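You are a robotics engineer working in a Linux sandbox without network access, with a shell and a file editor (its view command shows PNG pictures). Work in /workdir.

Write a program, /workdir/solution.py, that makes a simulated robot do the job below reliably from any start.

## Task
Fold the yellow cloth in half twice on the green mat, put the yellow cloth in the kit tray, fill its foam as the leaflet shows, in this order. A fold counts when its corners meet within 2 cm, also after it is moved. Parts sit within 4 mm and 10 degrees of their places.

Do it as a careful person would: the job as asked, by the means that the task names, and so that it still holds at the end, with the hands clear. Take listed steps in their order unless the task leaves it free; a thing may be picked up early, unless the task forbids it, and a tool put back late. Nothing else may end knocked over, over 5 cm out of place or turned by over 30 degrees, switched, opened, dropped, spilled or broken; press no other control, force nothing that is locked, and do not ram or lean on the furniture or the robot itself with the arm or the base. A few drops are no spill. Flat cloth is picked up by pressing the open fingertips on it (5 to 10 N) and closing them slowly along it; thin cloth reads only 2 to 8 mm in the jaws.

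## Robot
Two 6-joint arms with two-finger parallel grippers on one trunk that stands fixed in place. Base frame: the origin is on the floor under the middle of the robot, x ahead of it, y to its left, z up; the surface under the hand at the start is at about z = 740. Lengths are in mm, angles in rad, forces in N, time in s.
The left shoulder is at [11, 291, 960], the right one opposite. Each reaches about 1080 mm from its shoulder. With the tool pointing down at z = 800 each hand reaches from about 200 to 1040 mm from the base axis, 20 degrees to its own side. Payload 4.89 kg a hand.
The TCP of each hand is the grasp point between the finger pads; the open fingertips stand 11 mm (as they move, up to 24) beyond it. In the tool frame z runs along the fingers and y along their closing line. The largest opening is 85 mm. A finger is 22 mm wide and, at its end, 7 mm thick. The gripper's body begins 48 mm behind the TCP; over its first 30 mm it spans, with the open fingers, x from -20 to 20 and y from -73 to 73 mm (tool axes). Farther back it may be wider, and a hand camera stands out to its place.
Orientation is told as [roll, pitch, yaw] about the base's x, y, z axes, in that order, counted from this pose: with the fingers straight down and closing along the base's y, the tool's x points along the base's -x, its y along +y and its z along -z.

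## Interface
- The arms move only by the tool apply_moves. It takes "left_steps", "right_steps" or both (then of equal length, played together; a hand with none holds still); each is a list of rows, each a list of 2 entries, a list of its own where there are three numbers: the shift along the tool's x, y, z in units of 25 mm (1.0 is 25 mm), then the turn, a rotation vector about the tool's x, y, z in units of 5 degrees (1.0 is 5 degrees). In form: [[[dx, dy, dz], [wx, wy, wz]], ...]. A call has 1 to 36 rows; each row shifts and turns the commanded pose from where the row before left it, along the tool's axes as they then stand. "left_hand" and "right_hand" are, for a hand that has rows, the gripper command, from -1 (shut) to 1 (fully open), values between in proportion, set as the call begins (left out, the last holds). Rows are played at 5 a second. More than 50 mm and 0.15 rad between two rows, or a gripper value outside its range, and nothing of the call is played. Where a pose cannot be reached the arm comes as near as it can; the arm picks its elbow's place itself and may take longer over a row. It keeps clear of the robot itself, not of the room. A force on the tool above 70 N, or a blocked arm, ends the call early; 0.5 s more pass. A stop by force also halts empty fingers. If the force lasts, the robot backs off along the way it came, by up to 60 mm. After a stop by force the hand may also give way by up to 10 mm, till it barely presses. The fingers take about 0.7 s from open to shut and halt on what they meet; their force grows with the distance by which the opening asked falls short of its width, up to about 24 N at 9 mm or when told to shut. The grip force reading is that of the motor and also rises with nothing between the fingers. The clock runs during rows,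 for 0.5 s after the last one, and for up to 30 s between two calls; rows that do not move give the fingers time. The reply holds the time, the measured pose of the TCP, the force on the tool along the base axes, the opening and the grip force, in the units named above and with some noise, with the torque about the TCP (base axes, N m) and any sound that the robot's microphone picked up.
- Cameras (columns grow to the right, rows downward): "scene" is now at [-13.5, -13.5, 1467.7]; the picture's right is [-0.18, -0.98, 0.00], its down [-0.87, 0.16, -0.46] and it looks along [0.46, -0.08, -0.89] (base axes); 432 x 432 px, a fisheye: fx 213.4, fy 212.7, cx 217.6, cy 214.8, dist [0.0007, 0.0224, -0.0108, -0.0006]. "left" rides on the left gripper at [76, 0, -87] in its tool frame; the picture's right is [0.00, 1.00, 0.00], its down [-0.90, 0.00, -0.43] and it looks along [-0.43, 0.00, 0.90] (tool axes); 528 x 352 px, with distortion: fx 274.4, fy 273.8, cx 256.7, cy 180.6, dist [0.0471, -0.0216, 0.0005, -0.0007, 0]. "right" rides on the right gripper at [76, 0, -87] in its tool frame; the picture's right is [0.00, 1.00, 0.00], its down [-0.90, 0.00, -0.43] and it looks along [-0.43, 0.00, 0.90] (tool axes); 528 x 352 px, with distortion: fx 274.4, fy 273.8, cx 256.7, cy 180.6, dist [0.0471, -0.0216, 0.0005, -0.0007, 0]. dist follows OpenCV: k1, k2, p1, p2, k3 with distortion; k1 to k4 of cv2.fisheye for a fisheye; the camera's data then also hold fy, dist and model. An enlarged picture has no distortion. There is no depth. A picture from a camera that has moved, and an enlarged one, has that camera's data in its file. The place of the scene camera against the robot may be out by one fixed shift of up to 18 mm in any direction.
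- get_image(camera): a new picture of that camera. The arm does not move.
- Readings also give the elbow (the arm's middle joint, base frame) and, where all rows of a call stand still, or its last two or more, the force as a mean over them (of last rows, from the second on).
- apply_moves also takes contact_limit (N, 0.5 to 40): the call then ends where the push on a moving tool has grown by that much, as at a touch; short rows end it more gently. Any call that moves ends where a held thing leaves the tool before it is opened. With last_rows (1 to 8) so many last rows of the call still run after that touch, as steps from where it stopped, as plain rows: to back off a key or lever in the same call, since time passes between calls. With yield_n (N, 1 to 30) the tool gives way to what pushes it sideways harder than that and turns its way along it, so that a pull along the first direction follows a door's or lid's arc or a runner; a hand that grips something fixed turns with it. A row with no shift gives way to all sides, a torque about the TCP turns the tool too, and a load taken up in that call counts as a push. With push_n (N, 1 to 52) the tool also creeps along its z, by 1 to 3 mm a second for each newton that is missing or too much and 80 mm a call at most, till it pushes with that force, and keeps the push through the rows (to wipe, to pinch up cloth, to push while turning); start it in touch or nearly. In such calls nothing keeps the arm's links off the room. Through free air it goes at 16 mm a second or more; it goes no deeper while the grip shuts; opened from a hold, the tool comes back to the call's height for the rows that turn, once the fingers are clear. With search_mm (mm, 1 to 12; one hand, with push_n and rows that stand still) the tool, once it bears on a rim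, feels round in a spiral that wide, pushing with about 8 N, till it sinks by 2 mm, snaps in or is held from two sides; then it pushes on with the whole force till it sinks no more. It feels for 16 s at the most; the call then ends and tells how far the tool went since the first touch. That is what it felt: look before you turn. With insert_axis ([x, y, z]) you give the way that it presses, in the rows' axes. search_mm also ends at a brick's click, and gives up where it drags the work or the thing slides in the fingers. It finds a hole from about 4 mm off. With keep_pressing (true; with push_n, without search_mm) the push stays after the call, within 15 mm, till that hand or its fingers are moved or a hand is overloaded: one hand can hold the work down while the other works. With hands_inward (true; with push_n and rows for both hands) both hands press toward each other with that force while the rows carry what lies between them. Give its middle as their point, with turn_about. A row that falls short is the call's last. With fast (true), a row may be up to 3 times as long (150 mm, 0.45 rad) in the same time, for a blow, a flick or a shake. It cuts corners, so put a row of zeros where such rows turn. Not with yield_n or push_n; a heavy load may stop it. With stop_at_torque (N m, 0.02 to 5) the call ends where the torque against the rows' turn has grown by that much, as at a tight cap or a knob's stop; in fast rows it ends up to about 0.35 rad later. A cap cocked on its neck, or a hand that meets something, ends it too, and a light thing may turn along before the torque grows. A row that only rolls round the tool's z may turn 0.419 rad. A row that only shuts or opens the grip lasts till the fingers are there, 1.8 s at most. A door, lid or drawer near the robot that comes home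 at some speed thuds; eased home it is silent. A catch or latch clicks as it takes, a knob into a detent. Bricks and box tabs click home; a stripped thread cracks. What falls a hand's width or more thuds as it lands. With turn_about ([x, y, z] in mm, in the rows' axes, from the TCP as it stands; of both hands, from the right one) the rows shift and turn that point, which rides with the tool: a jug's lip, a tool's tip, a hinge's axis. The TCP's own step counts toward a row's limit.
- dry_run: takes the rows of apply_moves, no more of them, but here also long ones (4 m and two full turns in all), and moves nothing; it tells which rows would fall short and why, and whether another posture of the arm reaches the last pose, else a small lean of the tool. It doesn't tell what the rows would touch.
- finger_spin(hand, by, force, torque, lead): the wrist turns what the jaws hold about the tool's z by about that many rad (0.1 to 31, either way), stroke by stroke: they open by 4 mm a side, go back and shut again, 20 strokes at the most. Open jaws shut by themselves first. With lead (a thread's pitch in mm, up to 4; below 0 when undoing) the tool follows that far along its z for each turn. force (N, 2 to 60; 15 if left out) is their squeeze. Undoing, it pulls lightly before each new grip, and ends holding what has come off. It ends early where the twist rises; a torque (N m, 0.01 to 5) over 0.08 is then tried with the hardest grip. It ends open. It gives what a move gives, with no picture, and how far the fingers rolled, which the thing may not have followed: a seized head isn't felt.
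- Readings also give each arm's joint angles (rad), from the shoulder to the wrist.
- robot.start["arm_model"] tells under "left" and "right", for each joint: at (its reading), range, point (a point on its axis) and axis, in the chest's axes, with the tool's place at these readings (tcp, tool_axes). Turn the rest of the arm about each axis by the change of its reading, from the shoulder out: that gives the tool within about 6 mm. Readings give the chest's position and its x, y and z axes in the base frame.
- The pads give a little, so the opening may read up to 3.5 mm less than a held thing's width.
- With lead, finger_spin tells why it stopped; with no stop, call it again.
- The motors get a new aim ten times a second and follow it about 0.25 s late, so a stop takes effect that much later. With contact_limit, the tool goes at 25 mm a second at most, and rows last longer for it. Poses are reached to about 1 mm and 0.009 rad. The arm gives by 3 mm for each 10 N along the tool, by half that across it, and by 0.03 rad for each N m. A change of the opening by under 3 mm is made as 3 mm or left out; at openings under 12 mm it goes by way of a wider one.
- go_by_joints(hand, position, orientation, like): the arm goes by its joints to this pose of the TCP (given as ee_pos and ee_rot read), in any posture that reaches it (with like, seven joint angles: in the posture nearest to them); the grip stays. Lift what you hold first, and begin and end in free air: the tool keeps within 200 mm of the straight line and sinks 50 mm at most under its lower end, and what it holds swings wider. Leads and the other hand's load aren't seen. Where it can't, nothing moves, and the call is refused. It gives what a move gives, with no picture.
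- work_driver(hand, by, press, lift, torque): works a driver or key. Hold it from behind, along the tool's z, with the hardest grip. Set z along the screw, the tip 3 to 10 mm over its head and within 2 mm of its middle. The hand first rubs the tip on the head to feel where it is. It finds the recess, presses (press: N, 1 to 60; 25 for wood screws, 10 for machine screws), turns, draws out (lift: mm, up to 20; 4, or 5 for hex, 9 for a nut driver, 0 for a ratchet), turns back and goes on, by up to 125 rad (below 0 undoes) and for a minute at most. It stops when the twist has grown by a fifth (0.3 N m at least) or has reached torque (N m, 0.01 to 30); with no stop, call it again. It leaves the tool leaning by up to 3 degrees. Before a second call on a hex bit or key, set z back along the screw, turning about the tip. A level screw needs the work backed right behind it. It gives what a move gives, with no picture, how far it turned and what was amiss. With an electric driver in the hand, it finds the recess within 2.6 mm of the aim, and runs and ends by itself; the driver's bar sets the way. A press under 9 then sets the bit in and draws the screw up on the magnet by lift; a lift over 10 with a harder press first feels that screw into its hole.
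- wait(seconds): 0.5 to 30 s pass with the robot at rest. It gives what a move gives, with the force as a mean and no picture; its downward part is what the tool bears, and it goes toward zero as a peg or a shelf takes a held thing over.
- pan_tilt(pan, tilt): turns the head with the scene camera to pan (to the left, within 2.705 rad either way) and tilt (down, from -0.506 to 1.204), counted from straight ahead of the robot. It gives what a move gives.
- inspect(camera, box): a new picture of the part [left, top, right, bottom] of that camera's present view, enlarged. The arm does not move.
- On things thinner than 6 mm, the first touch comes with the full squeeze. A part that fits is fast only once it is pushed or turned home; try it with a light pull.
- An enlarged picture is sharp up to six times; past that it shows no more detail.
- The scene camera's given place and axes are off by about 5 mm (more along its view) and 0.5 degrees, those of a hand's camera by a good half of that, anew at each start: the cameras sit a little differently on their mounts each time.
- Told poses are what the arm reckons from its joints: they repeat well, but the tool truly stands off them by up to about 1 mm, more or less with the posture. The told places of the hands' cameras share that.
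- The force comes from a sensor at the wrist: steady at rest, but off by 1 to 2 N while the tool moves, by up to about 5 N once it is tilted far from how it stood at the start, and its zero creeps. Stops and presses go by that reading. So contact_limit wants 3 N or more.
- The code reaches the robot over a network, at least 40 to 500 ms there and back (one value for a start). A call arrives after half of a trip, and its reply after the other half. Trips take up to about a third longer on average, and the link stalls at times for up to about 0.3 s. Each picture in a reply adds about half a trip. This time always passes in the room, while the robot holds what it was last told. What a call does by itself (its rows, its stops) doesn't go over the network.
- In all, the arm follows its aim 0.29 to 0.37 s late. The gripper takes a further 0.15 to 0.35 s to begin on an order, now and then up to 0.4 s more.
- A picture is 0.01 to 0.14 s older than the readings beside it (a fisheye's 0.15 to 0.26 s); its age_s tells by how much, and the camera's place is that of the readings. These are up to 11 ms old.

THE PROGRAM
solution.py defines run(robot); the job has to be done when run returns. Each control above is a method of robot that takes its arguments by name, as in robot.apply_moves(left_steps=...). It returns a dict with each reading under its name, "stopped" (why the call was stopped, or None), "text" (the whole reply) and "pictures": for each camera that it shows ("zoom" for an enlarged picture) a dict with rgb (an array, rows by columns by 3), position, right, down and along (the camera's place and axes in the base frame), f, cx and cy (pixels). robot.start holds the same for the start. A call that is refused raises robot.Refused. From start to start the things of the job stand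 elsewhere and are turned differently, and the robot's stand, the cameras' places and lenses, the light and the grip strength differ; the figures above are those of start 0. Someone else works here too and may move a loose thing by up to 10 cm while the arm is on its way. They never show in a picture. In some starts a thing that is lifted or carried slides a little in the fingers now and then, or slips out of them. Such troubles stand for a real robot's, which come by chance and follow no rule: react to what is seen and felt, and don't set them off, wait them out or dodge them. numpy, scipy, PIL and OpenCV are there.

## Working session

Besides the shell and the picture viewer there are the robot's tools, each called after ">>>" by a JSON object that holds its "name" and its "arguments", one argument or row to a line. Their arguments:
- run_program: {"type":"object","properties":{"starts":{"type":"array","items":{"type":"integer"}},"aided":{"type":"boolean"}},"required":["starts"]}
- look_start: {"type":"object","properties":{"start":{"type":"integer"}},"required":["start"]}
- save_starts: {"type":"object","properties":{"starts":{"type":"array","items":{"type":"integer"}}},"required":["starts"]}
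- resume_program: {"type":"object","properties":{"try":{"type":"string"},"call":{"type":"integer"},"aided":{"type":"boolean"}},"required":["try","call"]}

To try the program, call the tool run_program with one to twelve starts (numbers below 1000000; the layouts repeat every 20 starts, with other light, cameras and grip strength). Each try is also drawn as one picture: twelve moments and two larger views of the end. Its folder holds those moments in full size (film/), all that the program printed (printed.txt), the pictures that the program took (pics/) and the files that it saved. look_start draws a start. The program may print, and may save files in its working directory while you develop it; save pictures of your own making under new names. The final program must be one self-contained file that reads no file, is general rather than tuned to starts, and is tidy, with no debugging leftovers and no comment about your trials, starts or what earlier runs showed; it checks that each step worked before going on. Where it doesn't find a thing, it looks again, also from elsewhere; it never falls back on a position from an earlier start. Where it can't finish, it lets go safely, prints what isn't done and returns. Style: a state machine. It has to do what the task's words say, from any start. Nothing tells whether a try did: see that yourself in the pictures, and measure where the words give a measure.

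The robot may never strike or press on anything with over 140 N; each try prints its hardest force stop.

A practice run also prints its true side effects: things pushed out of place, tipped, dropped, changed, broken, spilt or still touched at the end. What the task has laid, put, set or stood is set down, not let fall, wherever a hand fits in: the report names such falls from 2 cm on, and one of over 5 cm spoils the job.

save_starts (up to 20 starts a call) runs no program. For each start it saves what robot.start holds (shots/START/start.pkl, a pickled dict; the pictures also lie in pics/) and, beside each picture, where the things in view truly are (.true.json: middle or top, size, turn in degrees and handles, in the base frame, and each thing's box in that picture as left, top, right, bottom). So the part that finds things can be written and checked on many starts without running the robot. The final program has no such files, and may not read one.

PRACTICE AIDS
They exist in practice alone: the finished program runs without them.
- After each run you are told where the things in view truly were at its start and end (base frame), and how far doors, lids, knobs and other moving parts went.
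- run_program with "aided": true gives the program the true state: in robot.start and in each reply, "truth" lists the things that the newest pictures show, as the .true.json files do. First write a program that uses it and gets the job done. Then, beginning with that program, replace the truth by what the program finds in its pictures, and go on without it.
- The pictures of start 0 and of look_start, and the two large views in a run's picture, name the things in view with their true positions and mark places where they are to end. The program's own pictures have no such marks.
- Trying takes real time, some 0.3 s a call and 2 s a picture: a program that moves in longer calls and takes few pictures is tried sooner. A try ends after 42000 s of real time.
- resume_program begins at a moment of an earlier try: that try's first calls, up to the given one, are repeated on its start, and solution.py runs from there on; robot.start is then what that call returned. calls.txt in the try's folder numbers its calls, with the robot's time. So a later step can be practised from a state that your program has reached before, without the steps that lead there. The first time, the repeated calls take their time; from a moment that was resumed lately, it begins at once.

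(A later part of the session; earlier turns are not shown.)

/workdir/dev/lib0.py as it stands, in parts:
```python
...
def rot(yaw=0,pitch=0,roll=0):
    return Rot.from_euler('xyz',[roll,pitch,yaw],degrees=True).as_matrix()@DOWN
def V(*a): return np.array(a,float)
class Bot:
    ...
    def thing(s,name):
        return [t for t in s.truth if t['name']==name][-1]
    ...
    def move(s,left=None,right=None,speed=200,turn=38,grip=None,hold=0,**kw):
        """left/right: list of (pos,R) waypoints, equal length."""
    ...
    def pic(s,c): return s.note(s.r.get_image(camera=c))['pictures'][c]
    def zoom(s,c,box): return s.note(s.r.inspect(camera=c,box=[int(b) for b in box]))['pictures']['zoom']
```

View /workdir/view/m.png

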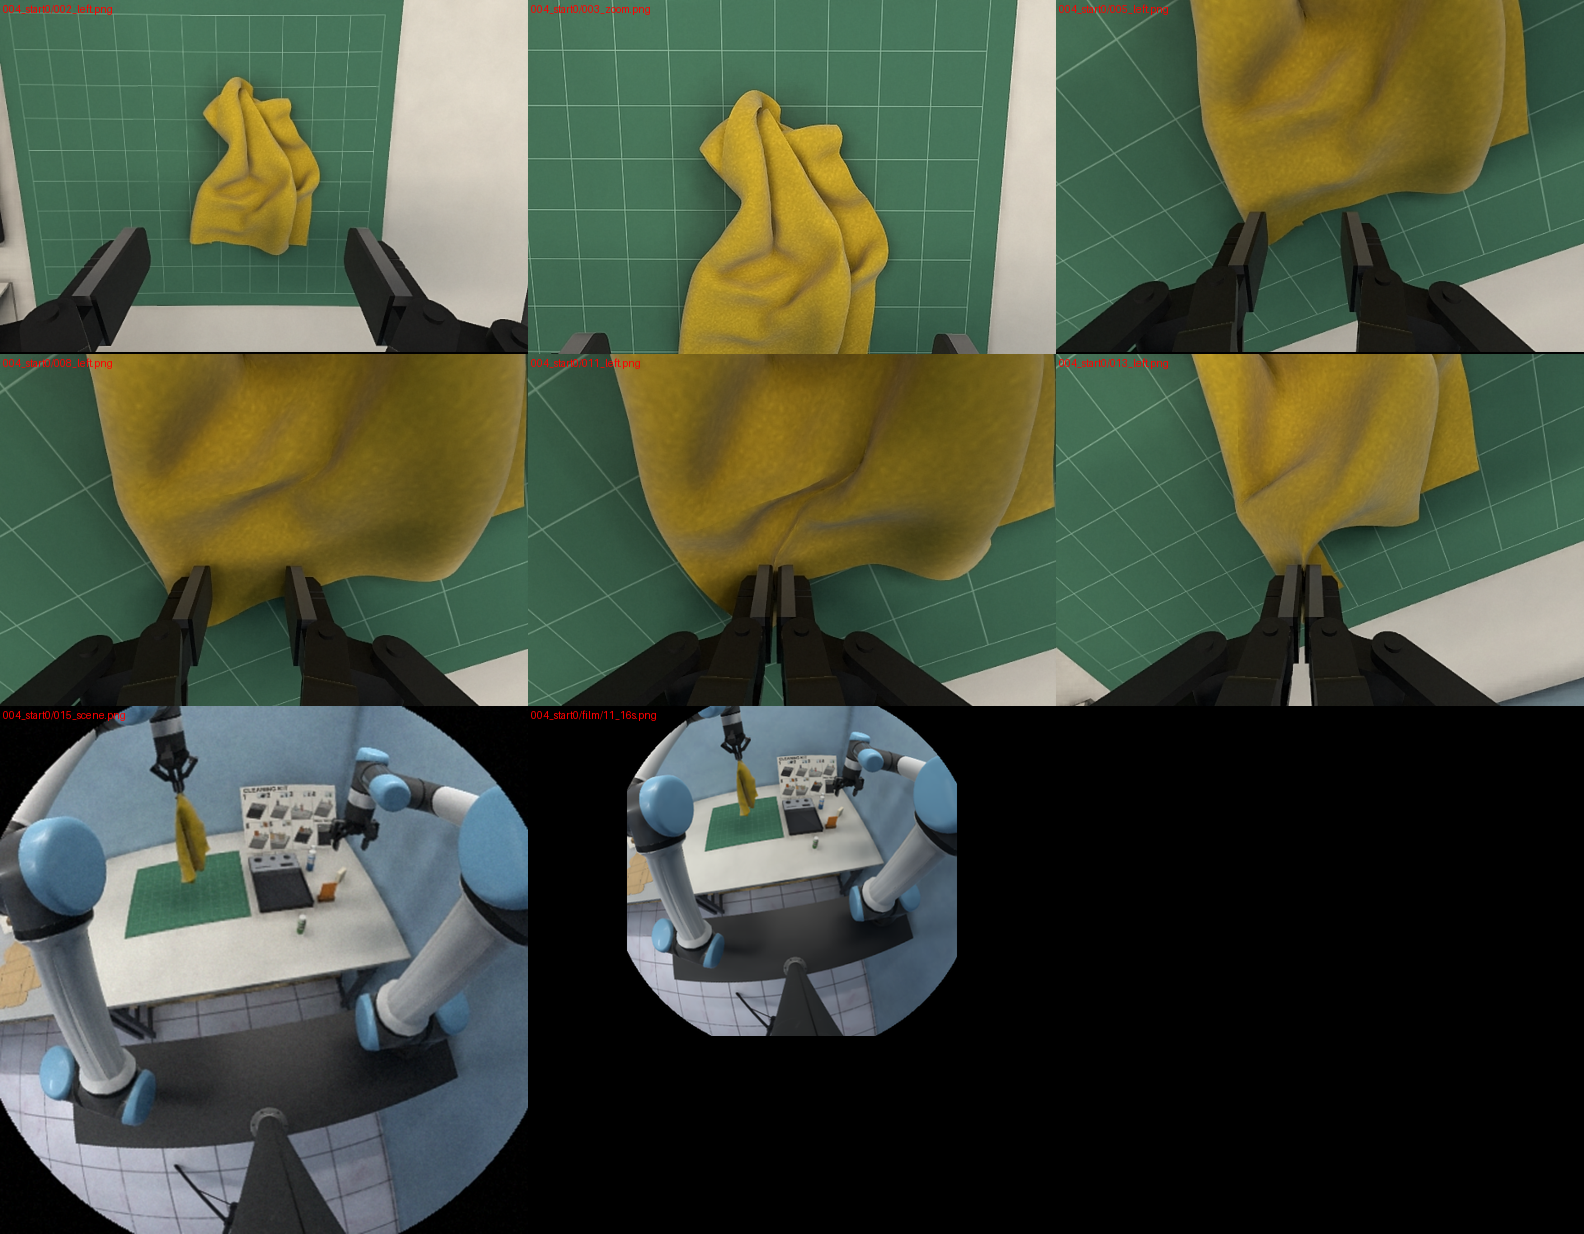

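```bash
cd /workdir && cat > dev/e2.py <<'EOF'
def run(robot):
    b=Bot(robot); out={'truth':b.truth}
    ce=np.array(b.thing('yellow cloth')['centre']); tr=np.array(b.thing('kit tray').get('centre') or np.array(b.thing('kit tray')['top'])+[50,0,0])
    b.move(left=[(V(ce[0]+45,ce[1],1000),rot(0,15))],right=[(V(tr[0]+10,tr[1]-130,1050),rot(0,15))])
    out['left']=b.pic('left'); out['zoom']=b.zoom('left',[100,10,420,250])
    out['right']=b.pic('right')
    b.move(right=[(V(tr[0]-40,tr[1]-110,1020),rot(0,-45))])
    out['leaf']=b.zoom('right',[130,50,400,250])
    out['truth2']=b.truth
    pickle.dump(out,open('look.pkl','wb'))
EOF
cat dev/lib0.py dev/e2.py > solution.py
```

```text
(no output)
```

>>> {"name": "run_program", "arguments": {
  "starts": [20,1,2,3,4,5,6,7,8,9],
  "aided": true
}}

```text
start 20: the program ran to its end; ended at 6 s after 6 calls; force stops 0; side effects: none; picture: runs/005_start20/film.png
truly, at the start (base frame, mm): yellow cloth middle [771.0, 245.0, 759.0], its own corners [[745.0, 285.0, 748.0], [690.0, 237.0, 745.0], [881.0, 188.0, 745.0], [884.0, 318.0, 745.0]], 31% lying open; green mat top [775.0, 180.0, 744.0], turned 90.0 degrees; kit tray top [680.0, -190.0, 744.0], turned -90.0 degrees; blue spray bottle middle [791.0, -335.0, 789.0], turned -42.0 degrees; red primer bottle middle [868.0, -366.0, 774.0], turned -27.0 degrees; green wax tube middle [481.0, -212.0, 780.0], turned 6.0 degrees; pocket squeegee middle [609.0, -345.0, 789.0], turned -90.0 degrees; felt block middle [708.0, -438.0, 770.0], turned 129.0 degrees; kit tray middle [730.0, -190.0, 755.0], turned -90.0 degrees
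truly, at the end (base frame, mm): yellow cloth middle [771.0, 245.0, 759.0], its own corners [[745.0, 285.0, 748.0], [690.0, 237.0, 745.0], [881.0, 188.0, 745.0], [884.0, 318.0, 745.0]], 31% lying open; green mat top [775.0, 180.0, 744.0], turned 90.0 degrees; kit tray top [680.0, -190.0, 744.0], turned -90.0 degrees; blue spray bottle middle [791.0, -335.0, 789.0], turned -42.0 degrees; red primer bottle middle [868.0, -366.0, 774.0], turned -27.0 degrees; green wax tube middle [481.0, -212.0, 780.0], turned 6.0 degrees; pocket squeegee middle [609.0, -345.0, 789.0], turned -90.0 degrees; felt block middle [708.0, -438.0, 770.0], turned 129.0 degrees; kit tray middle [730.0, -190.0, 755.0], turned -90.0 degrees; cleaning kit leaflet middle [1030.0, -302.0, 873.0], turned -91.0 degrees

start 1: the program ran to its end; ended at 10 s after 6 calls; force stops 0; side effects: none; picture: runs/005_start1/film.png
truly, at the start (base frame, mm): yellow cloth middle [739.0, 270.0, 762.0], its own corners [[701.0, 306.0, 745.0], [654.0, 249.0, 745.0], [836.0, 223.0, 745.0], [853.0, 340.0, 745.0]], 34% lying open; green mat top [725.0, 180.0, 744.0], turned 90.0 degrees; kit tray top [630.0, -190.0, 744.0], turned -90.0 degrees; blue spray bottle middle [658.0, -406.0, 789.0], turned -98.0 degrees; red primer bottle middle [781.0, -449.0, 774.0], turned 80.0 degrees; green wax tube middle [827.0, -351.0, 780.0], turned 20.0 degrees; pocket squeegee middle [559.0, -345.0, 789.0], turned -90.0 degrees; felt block middle [478.0, -296.0, 770.0], turned 130.0 degrees; kit tray middle [680.0, -190.0, 755.0], turned -90.0 degrees
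truly, at the end (base frame, mm): yellow cloth middle [739.0, 270.0, 762.0], its own corners [[701.0, 306.0, 745.0], [654.0, 249.0, 745.0], [836.0, 223.0, 745.0], [853.0, 340.0, 745.0]], 34% lying open; green mat top [725.0, 180.0, 744.0], turned 90.0 degrees; kit tray top [630.0, -190.0, 744.0], turned -90.0 degrees; blue spray bottle middle [658.0, -406.0, 789.0], turned -98.0 degrees; red primer bottle middle [781.0, -449.0, 774.0], turned 80.0 degrees; green wax tube middle [827.0, -351.0, 780.0], turned 20.0 degrees; pocket squeegee middle [559.0, -345.0, 789.0], turned -90.0 degrees; felt block middle [478.0, -296.0, 770.0], turned 130.0 degrees; kit tray middle [680.0, -190.0, 755.0], turned -90.0 degrees; cleaning kit leaflet middle [984.0, -285.0, 873.0], turned -90.0 degrees

start 2: the program ran to its end; ended at 6 s after 6 calls; force stops 0; side effects: none; picture: runs/005_start2/film.png
truly, at the start (base frame, mm): yellow cloth middle [789.0, 172.0, 758.0], its own corners [[770.0, 223.0, 749.0], [709.0, 186.0, 745.0], [861.0, 69.0, 745.0], [906.0, 220.0, 746.0]], 37% lying open; green mat top [725.0, 180.0, 744.0], turned 90.0 degrees; kit tray top [630.0, -190.0, 744.0], turned -90.0 degrees; blue spray bottle middle [625.0, -346.0, 789.0], turned 179.0 degrees; red primer bottle middle [770.0, -385.0, 774.0], turned 57.0 degrees; green wax tube middle [443.0, -239.0, 780.0], turned 16.0 degrees; pocket squeegee middle [559.0, -345.0, 789.0], turned -90.0 degrees; felt block middle [677.0, -472.0, 770.0], turned -126.0 degrees; kit tray middle [680.0, -190.0, 755.0], turned -90.0 degrees
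truly, at the end (base frame, mm): yellow cloth middle [789.0, 172.0, 758.0], its own corners [[770.0, 223.0, 749.0], [709.0, 186.0, 745.0], [861.0, 69.0, 745.0], [906.0, 220.0, 746.0]], 37% lying open; green mat top [725.0, 180.0, 744.0], turned 90.0 degrees; kit tray top [630.0, -190.0, 744.0], turned -90.0 degrees; blue spray bottle middle [625.0, -346.0, 789.0], turned 179.0 degrees; red primer bottle middle [770.0, -385.0, 774.0], turned 57.0 degrees; green wax tube middle [443.0, -239.0, 780.0], turned 16.0 degrees; pocket squeegee middle [559.0, -345.0, 789.0], turned -90.0 degrees; felt block middle [677.0, -472.0, 770.0], turned -126.0 degrees; kit tray middle [680.0, -190.0, 755.0], turned -90.0 degrees; cleaning kit leaflet middle [959.0, -293.0, 873.0], turned -88.0 degrees

start 3: the program ran to its end; ended at 7 s after 6 calls; force stops 0; side effects: none; picture: runs/005_start3/film.png
truly, at the start (base frame, mm): yellow cloth middle [759.0, 264.0, 759.0], its own corners [[721.0, 332.0, 761.0], [681.0, 264.0, 745.0], [849.0, 171.0, 746.0], [891.0, 317.0, 745.0]], 32% lying open; green mat top [725.0, 180.0, 744.0], turned 90.0 degrees; kit tray top [630.0, -190.0, 744.0], turned -90.0 degrees; blue spray bottle middle [647.0, -431.0, 789.0], turned -131.0 degrees; red primer bottle middle [664.0, -379.0, 774.0], turned -6.0 degrees; green wax tube middle [808.0, -374.0, 780.0], turned 58.0 degrees; pocket squeegee middle [559.0, -345.0, 789.0], turned -90.0 degrees; felt block middle [470.0, -422.0, 770.0], turned -134.0 degrees; kit tray middle [680.0, -190.0, 755.0], turned -90.0 degrees
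truly, at the end (base frame, mm): yellow cloth middle [759.0, 264.0, 759.0], its own corners [[721.0, 332.0, 761.0], [681.0, 264.0, 745.0], [849.0, 171.0, 746.0], [891.0, 317.0, 745.0]], 32% lying open; green mat top [725.0, 180.0, 744.0], turned 90.0 degrees; kit tray top [630.0, -190.0, 744.0], turned -90.0 degrees; blue spray bottle middle [647.0, -431.0, 789.0], turned -131.0 degrees; red primer bottle middle [664.0, -379.0, 774.0], turned -6.0 degrees; green wax tube middle [808.0, -374.0, 780.0], turned 58.0 degrees; pocket squeegee middle [559.0, -345.0, 789.0], turned -90.0 degrees; felt block middle [470.0, -422.0, 770.0], turned -134.0 degrees; kit tray middle [680.0, -190.0, 755.0], turned -90.0 degrees; cleaning kit leaflet middle [984.0, -285.0, 873.0], turned -90.0 degrees

start 4: the program ran to its end; ended at 7 s after 6 calls; force stops 0; side effects: none; picture: runs/005_start4/film.png
truly, at the start (base frame, mm): yellow cloth middle [736.0, 213.0, 761.0], its own corners [[699.0, 258.0, 745.0], [664.0, 195.0, 745.0], [850.0, 216.0, 745.0], [798.0, 338.0, 745.0]], 30% lying open; green mat top [675.0, 180.0, 744.0], turned 90.0 degrees; kit tray top [580.0, -190.0, 744.0], turned -90.0 degrees; blue spray bottle middle [733.0, -427.0, 789.0], turned -82.0 degrees; red primer bottle middle [759.0, -358.0, 774.0], turned 19.0 degrees; green wax tube middle [562.0, -344.0, 780.0], turned -133.0 degrees; pocket squeegee middle [509.0, -345.0, 789.0], turned -90.0 degrees; felt block middle [659.0, -347.0, 770.0], turned -109.0 degrees; kit tray middle [630.0, -190.0, 755.0], turned -90.0 degrees
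truly, at the end (base frame, mm): yellow cloth middle [736.0, 213.0, 761.0], its own corners [[699.0, 258.0, 745.0], [664.0, 195.0, 745.0], [850.0, 216.0, 745.0], [798.0, 338.0, 745.0]], 30% lying open; green mat top [675.0, 180.0, 744.0], turned 90.0 degrees; kit tray top [580.0, -190.0, 744.0], turned -90.0 degrees; blue spray bottle middle [733.0, -427.0, 789.0], turned -82.0 degrees; red primer bottle middle [759.0, -358.0, 774.0], turned 19.0 degrees; green wax tube middle [562.0, -344.0, 780.0], turned -133.0 degrees; pocket squeegee middle [509.0, -345.0, 789.0], turned -90.0 degrees; felt block middle [659.0, -347.0, 770.0], turned -109.0 degrees; kit tray middle [630.0, -190.0, 755.0], turned -90.0 degrees; cleaning kit leaflet middle [911.0, -305.0, 873.0], turned -86.0 degrees

start 5: the program ran to its end; ended at 6 s after 6 calls; force stops 0; side effects: none; picture: runs/005_start5/film.png
truly, at the start (base frame, mm): yellow cloth middle [641.0, 194.0, 760.0], its own corners [[595.0, 226.0, 758.0], [568.0, 159.0, 745.0], [759.0, 144.0, 745.0], [742.0, 298.0, 747.0]], 32% lying open; green mat top [675.0, 180.0, 744.0], turned 90.0 degrees; kit tray top [580.0, -190.0, 744.0], turned -90.0 degrees; blue spray bottle middle [681.0, -410.0, 789.0], turned -118.0 degrees; red primer bottle middle [617.0, -355.0, 774.0], turned 105.0 degrees; green wax tube middle [765.0, -371.0, 780.0], turned 141.0 degrees; pocket squeegee middle [509.0, -345.0, 789.0], turned -90.0 degrees; felt block middle [578.0, -460.0, 770.0], turned -22.0 degrees; kit tray middle [630.0, -190.0, 755.0], turned -90.0 degrees
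truly, at the end (base frame, mm): yellow cloth middle [641.0, 194.0, 760.0], its own corners [[595.0, 226.0, 758.0], [568.0, 159.0, 745.0], [759.0, 144.0, 745.0], [742.0, 298.0, 747.0]], 32% lying open; green mat top [675.0, 180.0, 744.0], turned 90.0 degrees; kit tray top [580.0, -190.0, 744.0], turned -90.0 degrees; blue spray bottle middle [681.0, -410.0, 789.0], turned -118.0 degrees; red primer bottle middle [617.0, -355.0, 774.0], turned 105.0 degrees; green wax tube middle [765.0, -371.0, 780.0], turned 141.0 degrees; pocket squeegee middle [509.0, -345.0, 789.0], turned -90.0 degrees; felt block middle [578.0, -460.0, 770.0], turned -22.0 degrees; kit tray middle [630.0, -190.0, 755.0], turned -90.0 degrees; cleaning kit leaflet middle [919.0, -301.0, 873.0], turned -91.0 degrees

start 6: the program ran to its end; ended at 7 s after 6 calls; force stops 0; side effects: none; picture: runs/005_start6/film.png
truly, at the start (base frame, mm): yellow cloth middle [854.0, 152.0, 758.0], its own corners [[821.0, 198.0, 749.0], [773.0, 145.0, 745.0], [957.0, 91.0, 745.0], [954.0, 240.0, 747.0]], 35% lying open; green mat top [775.0, 80.0, 744.0], turned 90.0 degrees; kit tray top [680.0, -290.0, 744.0], turned -90.0 degrees; blue spray bottle middle [806.0, -470.0, 789.0], turned -100.0 degrees; red primer bottle middle [874.0, -468.0, 774.0], turned 58.0 degrees; green wax tube middle [722.0, -473.0, 780.0], turned -132.0 degrees; pocket squeegee middle [609.0, -445.0, 789.0], turned -90.0 degrees; felt block middle [862.0, -530.0, 770.0], turned -168.0 degrees; kit tray middle [730.0, -290.0, 755.0], turned -90.0 degrees
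truly, at the end (base frame, mm): yellow cloth middle [854.0, 152.0, 758.0], its own corners [[821.0, 198.0, 749.0], [773.0, 145.0, 745.0], [957.0, 91.0, 745.0], [954.0, 240.0, 747.0]], 35% lying open; green mat top [775.0, 80.0, 744.0], turned 90.0 degrees; kit tray top [680.0, -290.0, 744.0], turned -90.0 degrees; blue spray bottle middle [806.0, -470.0, 789.0], turned -100.0 degrees; red primer bottle middle [874.0, -468.0, 774.0], turned 58.0 degrees; green wax tube middle [722.0, -473.0, 780.0], turned -132.0 degrees; pocket squeegee middle [609.0, -445.0, 789.0], turned -90.0 degrees; felt block middle [862.0, -530.0, 770.0], turned -168.0 degrees; kit tray middle [730.0, -290.0, 755.0], turned -90.0 degrees; cleaning kit leaflet middle [1014.0, -390.0, 873.0], turned -90.0 degrees

start 7: the program ran to its end; ended at 6 s after 6 calls; force stops 0; side effects: none; picture: runs/005_start7/film.png
truly, at the start (base frame, mm): yellow cloth middle [765.0, 146.0, 757.0], its own corners [[730.0, 194.0, 753.0], [685.0, 139.0, 745.0], [878.0, 97.0, 745.0], [870.0, 256.0, 746.0]], 40% lying open; green mat top [775.0, 130.0, 744.0], turned 90.0 degrees; kit tray top [680.0, -240.0, 744.0], turned -90.0 degrees; blue spray bottle middle [670.0, -499.0, 789.0], turned -94.0 degrees; red primer bottle middle [824.0, -427.0, 774.0], turned 78.0 degrees; green wax tube middle [504.0, -442.0, 780.0], turned 160.0 degrees; pocket squeegee middle [609.0, -395.0, 789.0], turned -90.0 degrees; felt block middle [756.0, -433.0, 770.0], turned 24.0 degrees; kit tray middle [730.0, -240.0, 755.0], turned -90.0 degrees
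truly, at the end (base frame, mm): yellow cloth middle [765.0, 146.0, 757.0], its own corners [[730.0, 194.0, 753.0], [685.0, 139.0, 745.0], [878.0, 97.0, 745.0], [870.0, 256.0, 746.0]], 40% lying open; green mat top [775.0, 130.0, 744.0], turned 90.0 degrees; kit tray top [680.0, -240.0, 744.0], turned -90.0 degrees; blue spray bottle middle [670.0, -499.0, 789.0], turned -94.0 degrees; red primer bottle middle [824.0, -427.0, 774.0], turned 78.0 degrees; green wax tube middle [504.0, -442.0, 780.0], turned 160.0 degrees; pocket squeegee middle [609.0, -395.0, 789.0], turned -90.0 degrees; felt block middle [756.0, -433.0, 770.0], turned 24.0 degrees; kit tray middle [730.0, -240.0, 755.0], turned -90.0 degrees; cleaning kit leaflet middle [1034.0, -335.0, 873.0], turned -90.0 degrees

start 8: the program ran to its end; ended at 7 s after 6 calls; force stops 0; side effects: none; picture: runs/005_start8/film.png
truly, at the start (base frame, mm): yellow cloth middle [698.0, 249.0, 759.0], its own corners [[672.0, 286.0, 745.0], [611.0, 240.0, 745.0], [788.0, 169.0, 745.0], [808.0, 329.0, 745.0]], 37% lying open; green mat top [725.0, 130.0, 744.0], turned 90.0 degrees; kit tray top [630.0, -240.0, 744.0], turned -90.0 degrees; blue spray bottle middle [698.0, -439.0, 789.0], turned -10.0 degrees; red primer bottle middle [774.0, -457.0, 774.0], turned -23.0 degrees; green wax tube middle [704.0, -530.0, 780.0], turned -162.0 degrees; pocket squeegee middle [559.0, -395.0, 789.0], turned -90.0 degrees; felt block middle [633.0, -402.0, 770.0], turned 83.0 degrees
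truly, at the end (base frame, mm): yellow cloth middle [698.0, 249.0, 759.0], its own corners [[672.0, 286.0, 745.0], [611.0, 240.0, 745.0], [788.0, 169.0, 745.0], [808.0, 329.0, 745.0]], 37% lying open; green mat top [725.0, 130.0, 744.0], turned 90.0 degrees; kit tray top [630.0, -240.0, 744.0], turned -90.0 degrees; blue spray bottle middle [698.0, -439.0, 789.0], turned -10.0 degrees; red primer bottle middle [774.0, -457.0, 774.0], turned -23.0 degrees; green wax tube middle [704.0, -530.0, 780.0], turned -162.0 degrees; pocket squeegee middle [559.0, -395.0, 789.0], turned -90.0 degrees; felt block middle [633.0, -402.0, 770.0], turned 83.0 degrees; kit tray middle [680.0, -240.0, 755.0], turned -90.0 degrees; cleaning kit leaflet middle [973.0, -351.0, 873.0], turned -91.0 degrees

start 9: the program ran to its end; ended at 8 s after 6 calls; force stops 0; side effects: none; picture: runs/005_start9/film.png
truly, at the start (base frame, mm): yellow cloth middle [674.0, 271.0, 758.0], its own corners [[657.0, 314.0, 748.0], [591.0, 285.0, 745.0], [753.0, 163.0, 745.0], [802.0, 311.0, 745.0]], 33% lying open; green mat top [675.0, 180.0, 744.0], turned 90.0 degrees; kit tray top [580.0, -190.0, 744.0], turned -90.0 degrees; blue spray bottle middle [605.0, -358.0, 789.0], turned -51.0 degrees; red primer bottle middle [350.0, -285.0, 774.0], turned 3.0 degrees; green wax tube middle [674.0, -349.0, 780.0], turned 54.0 degrees; pocket squeegee middle [509.0, -345.0, 789.0], turned -90.0 degrees; felt block middle [663.0, -451.0, 770.0], turned -61.0 degrees; cleaning kit leaflet middle [897.0, -355.0, 873.0], turned -91.0 degrees; kit tray middle [630.0, -190.0, 755.0], turned -90.0 degrees
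truly, at the end (base frame, mm): yellow cloth middle [674.0, 271.0, 758.0], its own corners [[657.0, 314.0, 748.0], [591.0, 285.0, 745.0], [753.0, 163.0, 745.0], [802.0, 311.0, 745.0]], 33% lying open; green mat top [675.0, 180.0, 744.0], turned 90.0 degrees; kit tray top [580.0, -190.0, 744.0], turned -90.0 degrees; blue spray bottle middle [605.0, -358.0, 789.0], turned -51.0 degrees; red primer bottle middle [350.0, -285.0, 774.0], turned 3.0 degrees; green wax tube middle [674.0, -349.0, 780.0], turned 54.0 degrees; pocket squeegee middle [509.0, -345.0, 789.0], turned -90.0 degrees; felt block middle [663.0, -451.0, 770.0], turned -61.0 degrees; kit tray middle [630.0, -190.0, 755.0], turned -90.0 degrees; cleaning kit leaflet middle [897.0, -355.0, 873.0], turned -91.0 degrees
```

```bash
cd /workdir; ls runs
```

```text
002_start1
003_start0
004_start0
005_start1
005_start2
005_start20
005_start3
005_start4
005_start5
005_start6
005_start7
005_start8
005_start9
```

>>> {"name": "run_program", "arguments": {
  "starts": [10,11,12,13,14,15,16,17,18,19],
  "aided": true
}}

```text
start 10: the program ran to its end; ended at 8 s after 6 calls; force stops 0; side effects: none; picture: runs/006_start10/film.png
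truly, at the start (base frame, mm): yellow cloth middle [765.0, 160.0, 759.0], its own corners [[732.0, 224.0, 764.0], [683.0, 152.0, 745.0], [863.0, 86.0, 745.0], [898.0, 235.0, 745.0]], 36% lying open; green mat top [725.0, 130.0, 744.0], turned 90.0 degrees; kit tray top [630.0, -240.0, 744.0], turned -90.0 degrees; blue spray bottle middle [762.0, -516.0, 789.0], turned 160.0 degrees; red primer bottle middle [791.0, -411.0, 774.0], turned -31.0 degrees; green wax tube middle [669.0, -463.0, 780.0], turned -139.0 degrees; pocket squeegee middle [559.0, -395.0, 789.0], turned -90.0 degrees; felt block middle [852.0, -409.0, 770.0], turned 109.0 degrees; kit tray middle [680.0, -240.0, 755.0], turned -90.0 degrees
truly, at the end (base frame, mm): yellow cloth middle [765.0, 160.0, 759.0], its own corners [[732.0, 224.0, 764.0], [683.0, 152.0, 745.0], [863.0, 86.0, 745.0], [898.0, 235.0, 745.0]], 36% lying open; green mat top [725.0, 130.0, 744.0], turned 90.0 degrees; kit tray top [630.0, -240.0, 744.0], turned -90.0 degrees; blue spray bottle middle [762.0, -516.0, 789.0], turned 160.0 degrees; red primer bottle middle [791.0, -411.0, 774.0], turned -31.0 degrees; green wax tube middle [669.0, -463.0, 780.0], turned -139.0 degrees; pocket squeegee middle [559.0, -395.0, 789.0], turned -90.0 degrees; felt block middle [852.0, -409.0, 770.0], turned 109.0 degrees; kit tray middle [680.0, -240.0, 755.0], turned -90.0 degrees; cleaning kit leaflet middle [984.0, -335.0, 873.0], turned -90.0 degrees

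start 11: the program ran to its end; ended at 5 s after 6 calls; force stops 0; side effects: none; picture: runs/006_start11/film.png
truly, at the start (base frame, mm): yellow cloth middle [712.0, 268.0, 760.0], its own corners [[697.0, 321.0, 745.0], [642.0, 253.0, 745.0], [825.0, 234.0, 745.0], [802.0, 373.0, 745.0]], 31% lying open; green mat top [725.0, 180.0, 744.0], turned 90.0 degrees; kit tray top [630.0, -190.0, 744.0], turned -90.0 degrees; blue spray bottle middle [753.0, -392.0, 789.0], turned 173.0 degrees; red primer bottle middle [735.0, -325.0, 774.0], turned 180.0 degrees; green wax tube middle [492.0, -222.0, 780.0], turned -61.0 degrees; pocket squeegee middle [559.0, -345.0, 789.0], turned -90.0 degrees; felt block middle [501.0, -461.0, 770.0], turned -5.0 degrees; kit tray middle [680.0, -190.0, 755.0], turned -90.0 degrees
truly, at the end (base frame, mm): yellow cloth middle [712.0, 268.0, 760.0], its own corners [[697.0, 321.0, 745.0], [642.0, 253.0, 745.0], [825.0, 234.0, 745.0], [802.0, 373.0, 745.0]], 31% lying open; green mat top [725.0, 180.0, 744.0], turned 90.0 degrees; kit tray top [630.0, -190.0, 744.0], turned -90.0 degrees; blue spray bottle middle [753.0, -392.0, 789.0], turned 173.0 degrees; red primer bottle middle [735.0, -325.0, 774.0], turned 180.0 degrees; green wax tube middle [492.0, -222.0, 780.0], turned -61.0 degrees; pocket squeegee middle [559.0, -345.0, 789.0], turned -90.0 degrees; felt block middle [501.0, -461.0, 770.0], turned -5.0 degrees; kit tray middle [680.0, -190.0, 755.0], turned -90.0 degrees; cleaning kit leaflet middle [947.0, -314.0, 873.0], turned -89.0 degrees

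start 12: the program ran to its end; ended at 8 s after 6 calls; force stops 0; side effects: none; picture: runs/006_start12/film.png
truly, at the start (base frame, mm): yellow cloth middle [701.0, 238.0, 763.0], its own corners [[696.0, 281.0, 745.0], [611.0, 266.0, 745.0], [772.0, 154.0, 745.0], [843.0, 282.0, 746.0]], 33% lying open; green mat top [675.0, 180.0, 744.0], turned 90.0 degrees; kit tray top [580.0, -190.0, 744.0], turned -90.0 degrees; blue spray bottle middle [337.0, -281.0, 789.0], turned 79.0 degrees; red primer bottle middle [458.0, -436.0, 774.0], turned 142.0 degrees; green wax tube middle [650.0, -427.0, 780.0], turned 102.0 degrees; pocket squeegee middle [509.0, -345.0, 789.0], turned -90.0 degrees; felt block middle [695.0, -379.0, 770.0], turned -166.0 degrees; kit tray middle [630.0, -190.0, 755.0], turned -90.0 degrees
truly, at the end (base frame, mm): yellow cloth middle [701.0, 238.0, 763.0], its own corners [[696.0, 281.0, 745.0], [611.0, 266.0, 745.0], [772.0, 154.0, 745.0], [843.0, 282.0, 746.0]], 33% lying open; green mat top [675.0, 180.0, 744.0], turned 90.0 degrees; kit tray top [580.0, -190.0, 744.0], turned -90.0 degrees; blue spray bottle middle [337.0, -281.0, 789.0], turned 79.0 degrees; red primer bottle middle [458.0, -436.0, 774.0], turned 142.0 degrees; green wax tube middle [650.0, -427.0, 780.0], turned 102.0 degrees; pocket squeegee middle [509.0, -345.0, 789.0], turned -90.0 degrees; felt block middle [695.0, -379.0, 770.0], turned -166.0 degrees; kit tray middle [630.0, -190.0, 755.0], turned -90.0 degrees; cleaning kit leaflet middle [902.0, -343.0, 873.0], turned -91.0 degrees

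start 13: the program ran to its end; ended at 6 s after 6 calls; force stops 0; side effects: none; picture: runs/006_start13/film.png
truly, at the start (base frame, mm): yellow cloth middle [730.0, 157.0, 758.0], its own corners [[719.0, 199.0, 748.0], [652.0, 179.0, 745.0], [799.0, 52.0, 746.0], [872.0, 191.0, 746.0]], 34% lying open; kit tray top [630.0, -190.0, 744.0], turned -90.0 degrees; blue spray bottle middle [454.0, -323.0, 789.0], turned 55.0 degrees; red primer bottle middle [794.0, -337.0, 774.0], turned -56.0 degrees; green wax tube middle [622.0, -387.0, 780.0], turned 159.0 degrees; pocket squeegee middle [559.0, -345.0, 789.0], turned -90.0 degrees; felt block middle [703.0, -481.0, 770.0], turned -176.0 degrees; kit tray middle [680.0, -190.0, 755.0], turned -90.0 degrees; cleaning kit leaflet middle [976.0, -302.0, 873.0], turned -92.0 degrees
truly, at the end (base frame, mm): yellow cloth middle [730.0, 157.0, 758.0], its own corners [[719.0, 199.0, 748.0], [652.0, 179.0, 745.0], [799.0, 52.0, 746.0], [872.0, 191.0, 746.0]], 34% lying open; green mat top [725.0, 180.0, 744.0], turned 90.0 degrees; kit tray top [630.0, -190.0, 744.0], turned -90.0 degrees; blue spray bottle middle [454.0, -323.0, 789.0], turned 55.0 degrees; red primer bottle middle [794.0, -337.0, 774.0], turned -56.0 degrees; green wax tube middle [622.0, -387.0, 780.0], turned 159.0 degrees; pocket squeegee middle [559.0, -345.0, 789.0], turned -90.0 degrees; felt block middle [703.0, -481.0, 770.0], turned -176.0 degrees; kit tray middle [680.0, -190.0, 755.0], turned -90.0 degrees; cleaning kit leaflet middle [976.0, -302.0, 873.0], turned -92.0 degrees

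start 14: the program ran to its end; ended at 7 s after 6 calls; force stops 0; side effects: none; picture: runs/006_start14/film.png
truly, at the start (base frame, mm): yellow cloth middle [714.0, 109.0, 760.0], its own corners [[697.0, 148.0, 745.0], [634.0, 105.0, 745.0], [799.0, 46.0, 745.0], [840.0, 180.0, 751.0]], 30% lying open; kit tray top [580.0, -290.0, 744.0], turned -90.0 degrees; blue spray bottle middle [605.0, -432.0, 789.0], turned -65.0 degrees; red primer bottle middle [592.0, -530.0, 774.0], turned -5.0 degrees; green wax tube middle [385.0, -352.0, 780.0], turned -111.0 degrees; pocket squeegee middle [509.0, -445.0, 789.0], turned -90.0 degrees; felt block middle [701.0, -470.0, 770.0], turned -167.0 degrees; kit tray middle [630.0, -290.0, 755.0], turned -90.0 degrees
truly, at the end (base frame, mm): yellow cloth middle [714.0, 109.0, 760.0], its own corners [[697.0, 148.0, 745.0], [634.0, 105.0, 745.0], [799.0, 46.0, 745.0], [840.0, 180.0, 751.0]], 30% lying open; green mat top [675.0, 80.0, 744.0], turned 90.0 degrees; kit tray top [580.0, -290.0, 744.0], turned -90.0 degrees; blue spray bottle middle [605.0, -432.0, 789.0], turned -65.0 degrees; red primer bottle middle [592.0, -530.0, 774.0], turned -5.0 degrees; green wax tube middle [385.0, -352.0, 780.0], turned -111.0 degrees; pocket squeegee middle [509.0, -445.0, 789.0], turned -90.0 degrees; felt block middle [701.0, -470.0, 770.0], turned -167.0 degrees; kit tray middle [630.0, -290.0, 755.0], turned -90.0 degrees; cleaning kit leaflet middle [908.0, -405.0, 873.0], turned -90.0 degrees

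start 15: the program ran to its end; ended at 5 s after 6 calls; force stops 0; side effects: none; picture: runs/006_start15/film.png
truly, at the start (base frame, mm): yellow cloth middle [758.0, 174.0, 758.0], its own corners [[750.0, 235.0, 745.0], [679.0, 204.0, 745.0], [842.0, 91.0, 745.0], [882.0, 226.0, 746.0]], 36% lying open; green mat top [725.0, 80.0, 744.0], turned 90.0 degrees; kit tray top [630.0, -290.0, 744.0], turned -90.0 degrees; blue spray bottle middle [612.0, -525.0, 789.0], turned -91.0 degrees; red primer bottle middle [650.0, -459.0, 774.0], turned -43.0 degrees; green wax tube middle [695.0, -547.0, 780.0], turned 94.0 degrees; pocket squeegee middle [559.0, -445.0, 789.0], turned -90.0 degrees; felt block middle [394.0, -405.0, 770.0], turned -21.0 degrees; kit tray middle [680.0, -290.0, 755.0], turned -90.0 degrees; cleaning kit leaflet middle [961.0, -400.0, 873.0], turned -93.0 degrees
truly, at the end (base frame, mm): yellow cloth middle [758.0, 174.0, 758.0], its own corners [[750.0, 235.0, 745.0], [679.0, 204.0, 745.0], [842.0, 91.0, 745.0], [882.0, 226.0, 746.0]], 36% lying open; green mat top [725.0, 80.0, 744.0], turned 90.0 degrees; kit tray top [630.0, -290.0, 744.0], turned -90.0 degrees; blue spray bottle middle [612.0, -525.0, 789.0], turned -91.0 degrees; red primer bottle middle [650.0, -459.0, 774.0], turned -43.0 degrees; green wax tube middle [695.0, -547.0, 780.0], turned 94.0 degrees; pocket squeegee middle [559.0, -445.0, 789.0], turned -90.0 degrees; felt block middle [394.0, -405.0, 770.0], turned -21.0 degrees; kit tray middle [680.0, -290.0, 755.0], turned -90.0 degrees; cleaning kit leaflet middle [961.0, -400.0, 873.0], turned -93.0 degrees

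start 16: the program ran to its end; ended at 5 s after 6 calls; force stops 0; side effects: none; picture: runs/006_start16/film.png
truly, at the start (base frame, mm): yellow cloth middle [672.0, 248.0, 761.0], its own corners [[585.0, 332.0, 750.0], [595.0, 262.0, 745.0], [746.0, 146.0, 746.0], [799.0, 307.0, 746.0]], 31% lying open; green mat top [725.0, 180.0, 744.0], turned 90.0 degrees; kit tray top [630.0, -190.0, 744.0], turned -90.0 degrees; blue spray bottle middle [810.0, -337.0, 789.0], turned 128.0 degrees; red primer bottle middle [773.0, -403.0, 774.0], turned 47.0 degrees; green wax tube middle [622.0, -375.0, 780.0], turned -115.0 degrees; pocket squeegee middle [559.0, -345.0, 789.0], turned -90.0 degrees; felt block middle [704.0, -355.0, 770.0], turned -51.0 degrees; kit tray middle [680.0, -190.0, 755.0], turned -90.0 degrees
truly, at the end (base frame, mm): yellow cloth middle [672.0, 248.0, 761.0], its own corners [[585.0, 332.0, 750.0], [595.0, 262.0, 745.0], [746.0, 146.0, 746.0], [799.0, 307.0, 746.0]], 31% lying open; green mat top [725.0, 180.0, 744.0], turned 90.0 degrees; kit tray top [630.0, -190.0, 744.0], turned -90.0 degrees; blue spray bottle middle [810.0, -337.0, 789.0], turned 128.0 degrees; red primer bottle middle [773.0, -403.0, 774.0], turned 47.0 degrees; green wax tube middle [622.0, -375.0, 780.0], turned -115.0 degrees; pocket squeegee middle [559.0, -345.0, 789.0], turned -90.0 degrees; felt block middle [704.0, -355.0, 770.0], turned -51.0 degrees; kit tray middle [680.0, -190.0, 755.0], turned -90.0 degrees; cleaning kit leaflet middle [984.0, -285.0, 873.0], turned -90.0 degrees

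start 17: the program ran to its end; ended at 5 s after 6 calls; force stops 0; side effects: none; picture: runs/006_start17/film.png
truly, at the start (base frame, mm): yellow cloth middle [732.0, 137.0, 756.0], its own corners [[721.0, 175.0, 745.0], [654.0, 143.0, 745.0], [838.0, 77.0, 745.0], [859.0, 221.0, 745.0]], 36% lying open; green mat top [675.0, 130.0, 744.0], turned 90.0 degrees; kit tray top [580.0, -240.0, 744.0], turned -90.0 degrees; blue spray bottle middle [757.0, -463.0, 789.0], turned 79.0 degrees; red primer bottle middle [721.0, -408.0, 774.0], turned -75.0 degrees; green wax tube middle [643.0, -397.0, 780.0], turned 21.0 degrees; pocket squeegee middle [509.0, -395.0, 789.0], turned -90.0 degrees; felt block middle [614.0, -513.0, 770.0], turned -19.0 degrees; kit tray middle [630.0, -240.0, 755.0], turned -90.0 degrees
truly, at the end (base frame, mm): yellow cloth middle [732.0, 137.0, 756.0], its own corners [[721.0, 175.0, 745.0], [654.0, 143.0, 745.0], [838.0, 77.0, 745.0], [859.0, 221.0, 745.0]], 36% lying open; green mat top [675.0, 130.0, 744.0], turned 90.0 degrees; kit tray top [580.0, -240.0, 744.0], turned -90.0 degrees; blue spray bottle middle [757.0, -463.0, 789.0], turned 79.0 degrees; red primer bottle middle [721.0, -408.0, 774.0], turned -75.0 degrees; green wax tube middle [643.0, -397.0, 780.0], turned 21.0 degrees; pocket squeegee middle [509.0, -395.0, 789.0], turned -90.0 degrees; felt block middle [614.0, -513.0, 770.0], turned -19.0 degrees; kit tray middle [630.0, -240.0, 755.0], turned -90.0 degrees; cleaning kit leaflet middle [926.0, -372.0, 873.0], turned -90.0 degrees

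start 18: the program ran to its end; ended at 10 s after 6 calls; force stops 0; side effects: none; picture: runs/006_start18/film.png
truly, at the start (base frame, mm): yellow cloth middle [769.0, 206.0, 760.0], its own corners [[748.0, 249.0, 751.0], [694.0, 212.0, 745.0], [862.0, 117.0, 746.0], [885.0, 272.0, 745.0]], 29% lying open; green mat top [725.0, 130.0, 744.0], turned 90.0 degrees; kit tray top [630.0, -240.0, 744.0], turned -90.0 degrees; blue spray bottle middle [773.0, -467.0, 789.0], turned -32.0 degrees; red primer bottle middle [655.0, -404.0, 774.0], turned -2.0 degrees; green wax tube middle [609.0, -531.0, 780.0], turned -107.0 degrees; pocket squeegee middle [559.0, -395.0, 789.0], turned -90.0 degrees; felt block middle [771.0, -387.0, 770.0], turned 23.0 degrees; kit tray middle [680.0, -240.0, 755.0], turned -90.0 degrees
truly, at the end (base frame, mm): yellow cloth middle [769.0, 206.0, 760.0], its own corners [[748.0, 249.0, 751.0], [694.0, 212.0, 745.0], [862.0, 117.0, 746.0], [885.0, 272.0, 745.0]], 29% lying open; green mat top [725.0, 130.0, 744.0], turned 90.0 degrees; kit tray top [630.0, -240.0, 744.0], turned -90.0 degrees; blue spray bottle middle [773.0, -467.0, 789.0], turned -32.0 degrees; red primer bottle middle [655.0, -404.0, 774.0], turned -2.0 degrees; green wax tube middle [609.0, -531.0, 780.0], turned -107.0 degrees; pocket squeegee middle [559.0, -395.0, 789.0], turned -90.0 degrees; felt block middle [771.0, -387.0, 770.0], turned 23.0 degrees; kit tray middle [680.0, -240.0, 755.0], turned -90.0 degrees; cleaning kit leaflet middle [974.0, -383.0, 873.0], turned -89.0 degrees

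start 19: the program ran to its end; ended at 5 s after 6 calls; force stops 0; side effects: none; picture: runs/006_start19/film.png
truly, at the start (base frame, mm): yellow cloth middle [769.0, 277.0, 758.0], its own corners [[729.0, 314.0, 745.0], [698.0, 250.0, 745.0], [883.0, 256.0, 746.0], [849.0, 394.0, 745.0]], 32% lying open; green mat top [725.0, 180.0, 744.0], turned 90.0 degrees; kit tray top [630.0, -190.0, 744.0], turned -90.0 degrees; blue spray bottle middle [684.0, -444.0, 789.0], turned -6.0 degrees; red primer bottle middle [615.0, -348.0, 774.0], turned 95.0 degrees; green wax tube middle [792.0, -429.0, 780.0], turned -177.0 degrees; pocket squeegee middle [559.0, -345.0, 789.0], turned -90.0 degrees; felt block middle [740.0, -362.0, 770.0], turned -123.0 degrees; kit tray middle [680.0, -190.0, 755.0], turned -90.0 degrees
truly, at the end (base frame, mm): yellow cloth middle [769.0, 277.0, 758.0], its own corners [[729.0, 314.0, 745.0], [698.0, 250.0, 745.0], [883.0, 256.0, 746.0], [849.0, 394.0, 745.0]], 32% lying open; green mat top [725.0, 180.0, 744.0], turned 90.0 degrees; kit tray top [630.0, -190.0, 744.0], turned -90.0 degrees; blue spray bottle middle [684.0, -444.0, 789.0], turned -6.0 degrees; red primer bottle middle [615.0, -348.0, 774.0], turned 95.0 degrees; green wax tube middle [792.0, -429.0, 780.0], turned -177.0 degrees; pocket squeegee middle [559.0, -345.0, 789.0], turned -90.0 degrees; felt block middle [740.0, -362.0, 770.0], turned -123.0 degrees; kit tray middle [680.0, -190.0, 755.0], turned -90.0 degrees; cleaning kit leaflet middle [961.0, -319.0, 873.0], turned -89.0 degrees
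```

```bash
cd /workdir && mkdir -p data && for d in runs/005_* runs/006_*; do s=${d##*start}; cp $d/look.pkl data/look$((s%20)).pkl; done; cat > dev/v1.py <<'EOF'
import pickle,numpy as np,cv2
from PIL import Image
def proj(p,X):
    d=np.array(X)-p['position']; z=d@p['along']
    return np.stack([p['cx']+p['f']*(d@p['right'])/z,p['cy']+p.get('fy',p['f'])*(d@p['down'])/z],-1)
W=Image.new('RGB',(5*330,4*390)); L=Image.new('RGB',(5*340,4*250))
for s in range(20):
    d=pickle.load(open(f'data/look{s}.pkl','rb')); p=d['zoom']; im=p['rgb'].copy()
    c=[t for t in d['truth'] if t['name']=='yellow cloth'][0]['own_corners']
    for u in proj(p,c): cv2.circle(im,tuple(int(x) for x in u),6,(255,0,0),1)
    W.paste(Image.fromarray(im).crop((80,0,410,390)),((s%5)*330,(s//5)*390))
    L.paste(Image.fromarray(d['leaf']['rgb']).rotate(180).resize((340,250)),((s%5)*340,(s//5)*250))
W.save('view/m.png'); L.save('view/m2.png')
EOF
python3 dev/v1.py
```

```text
(no output)
```

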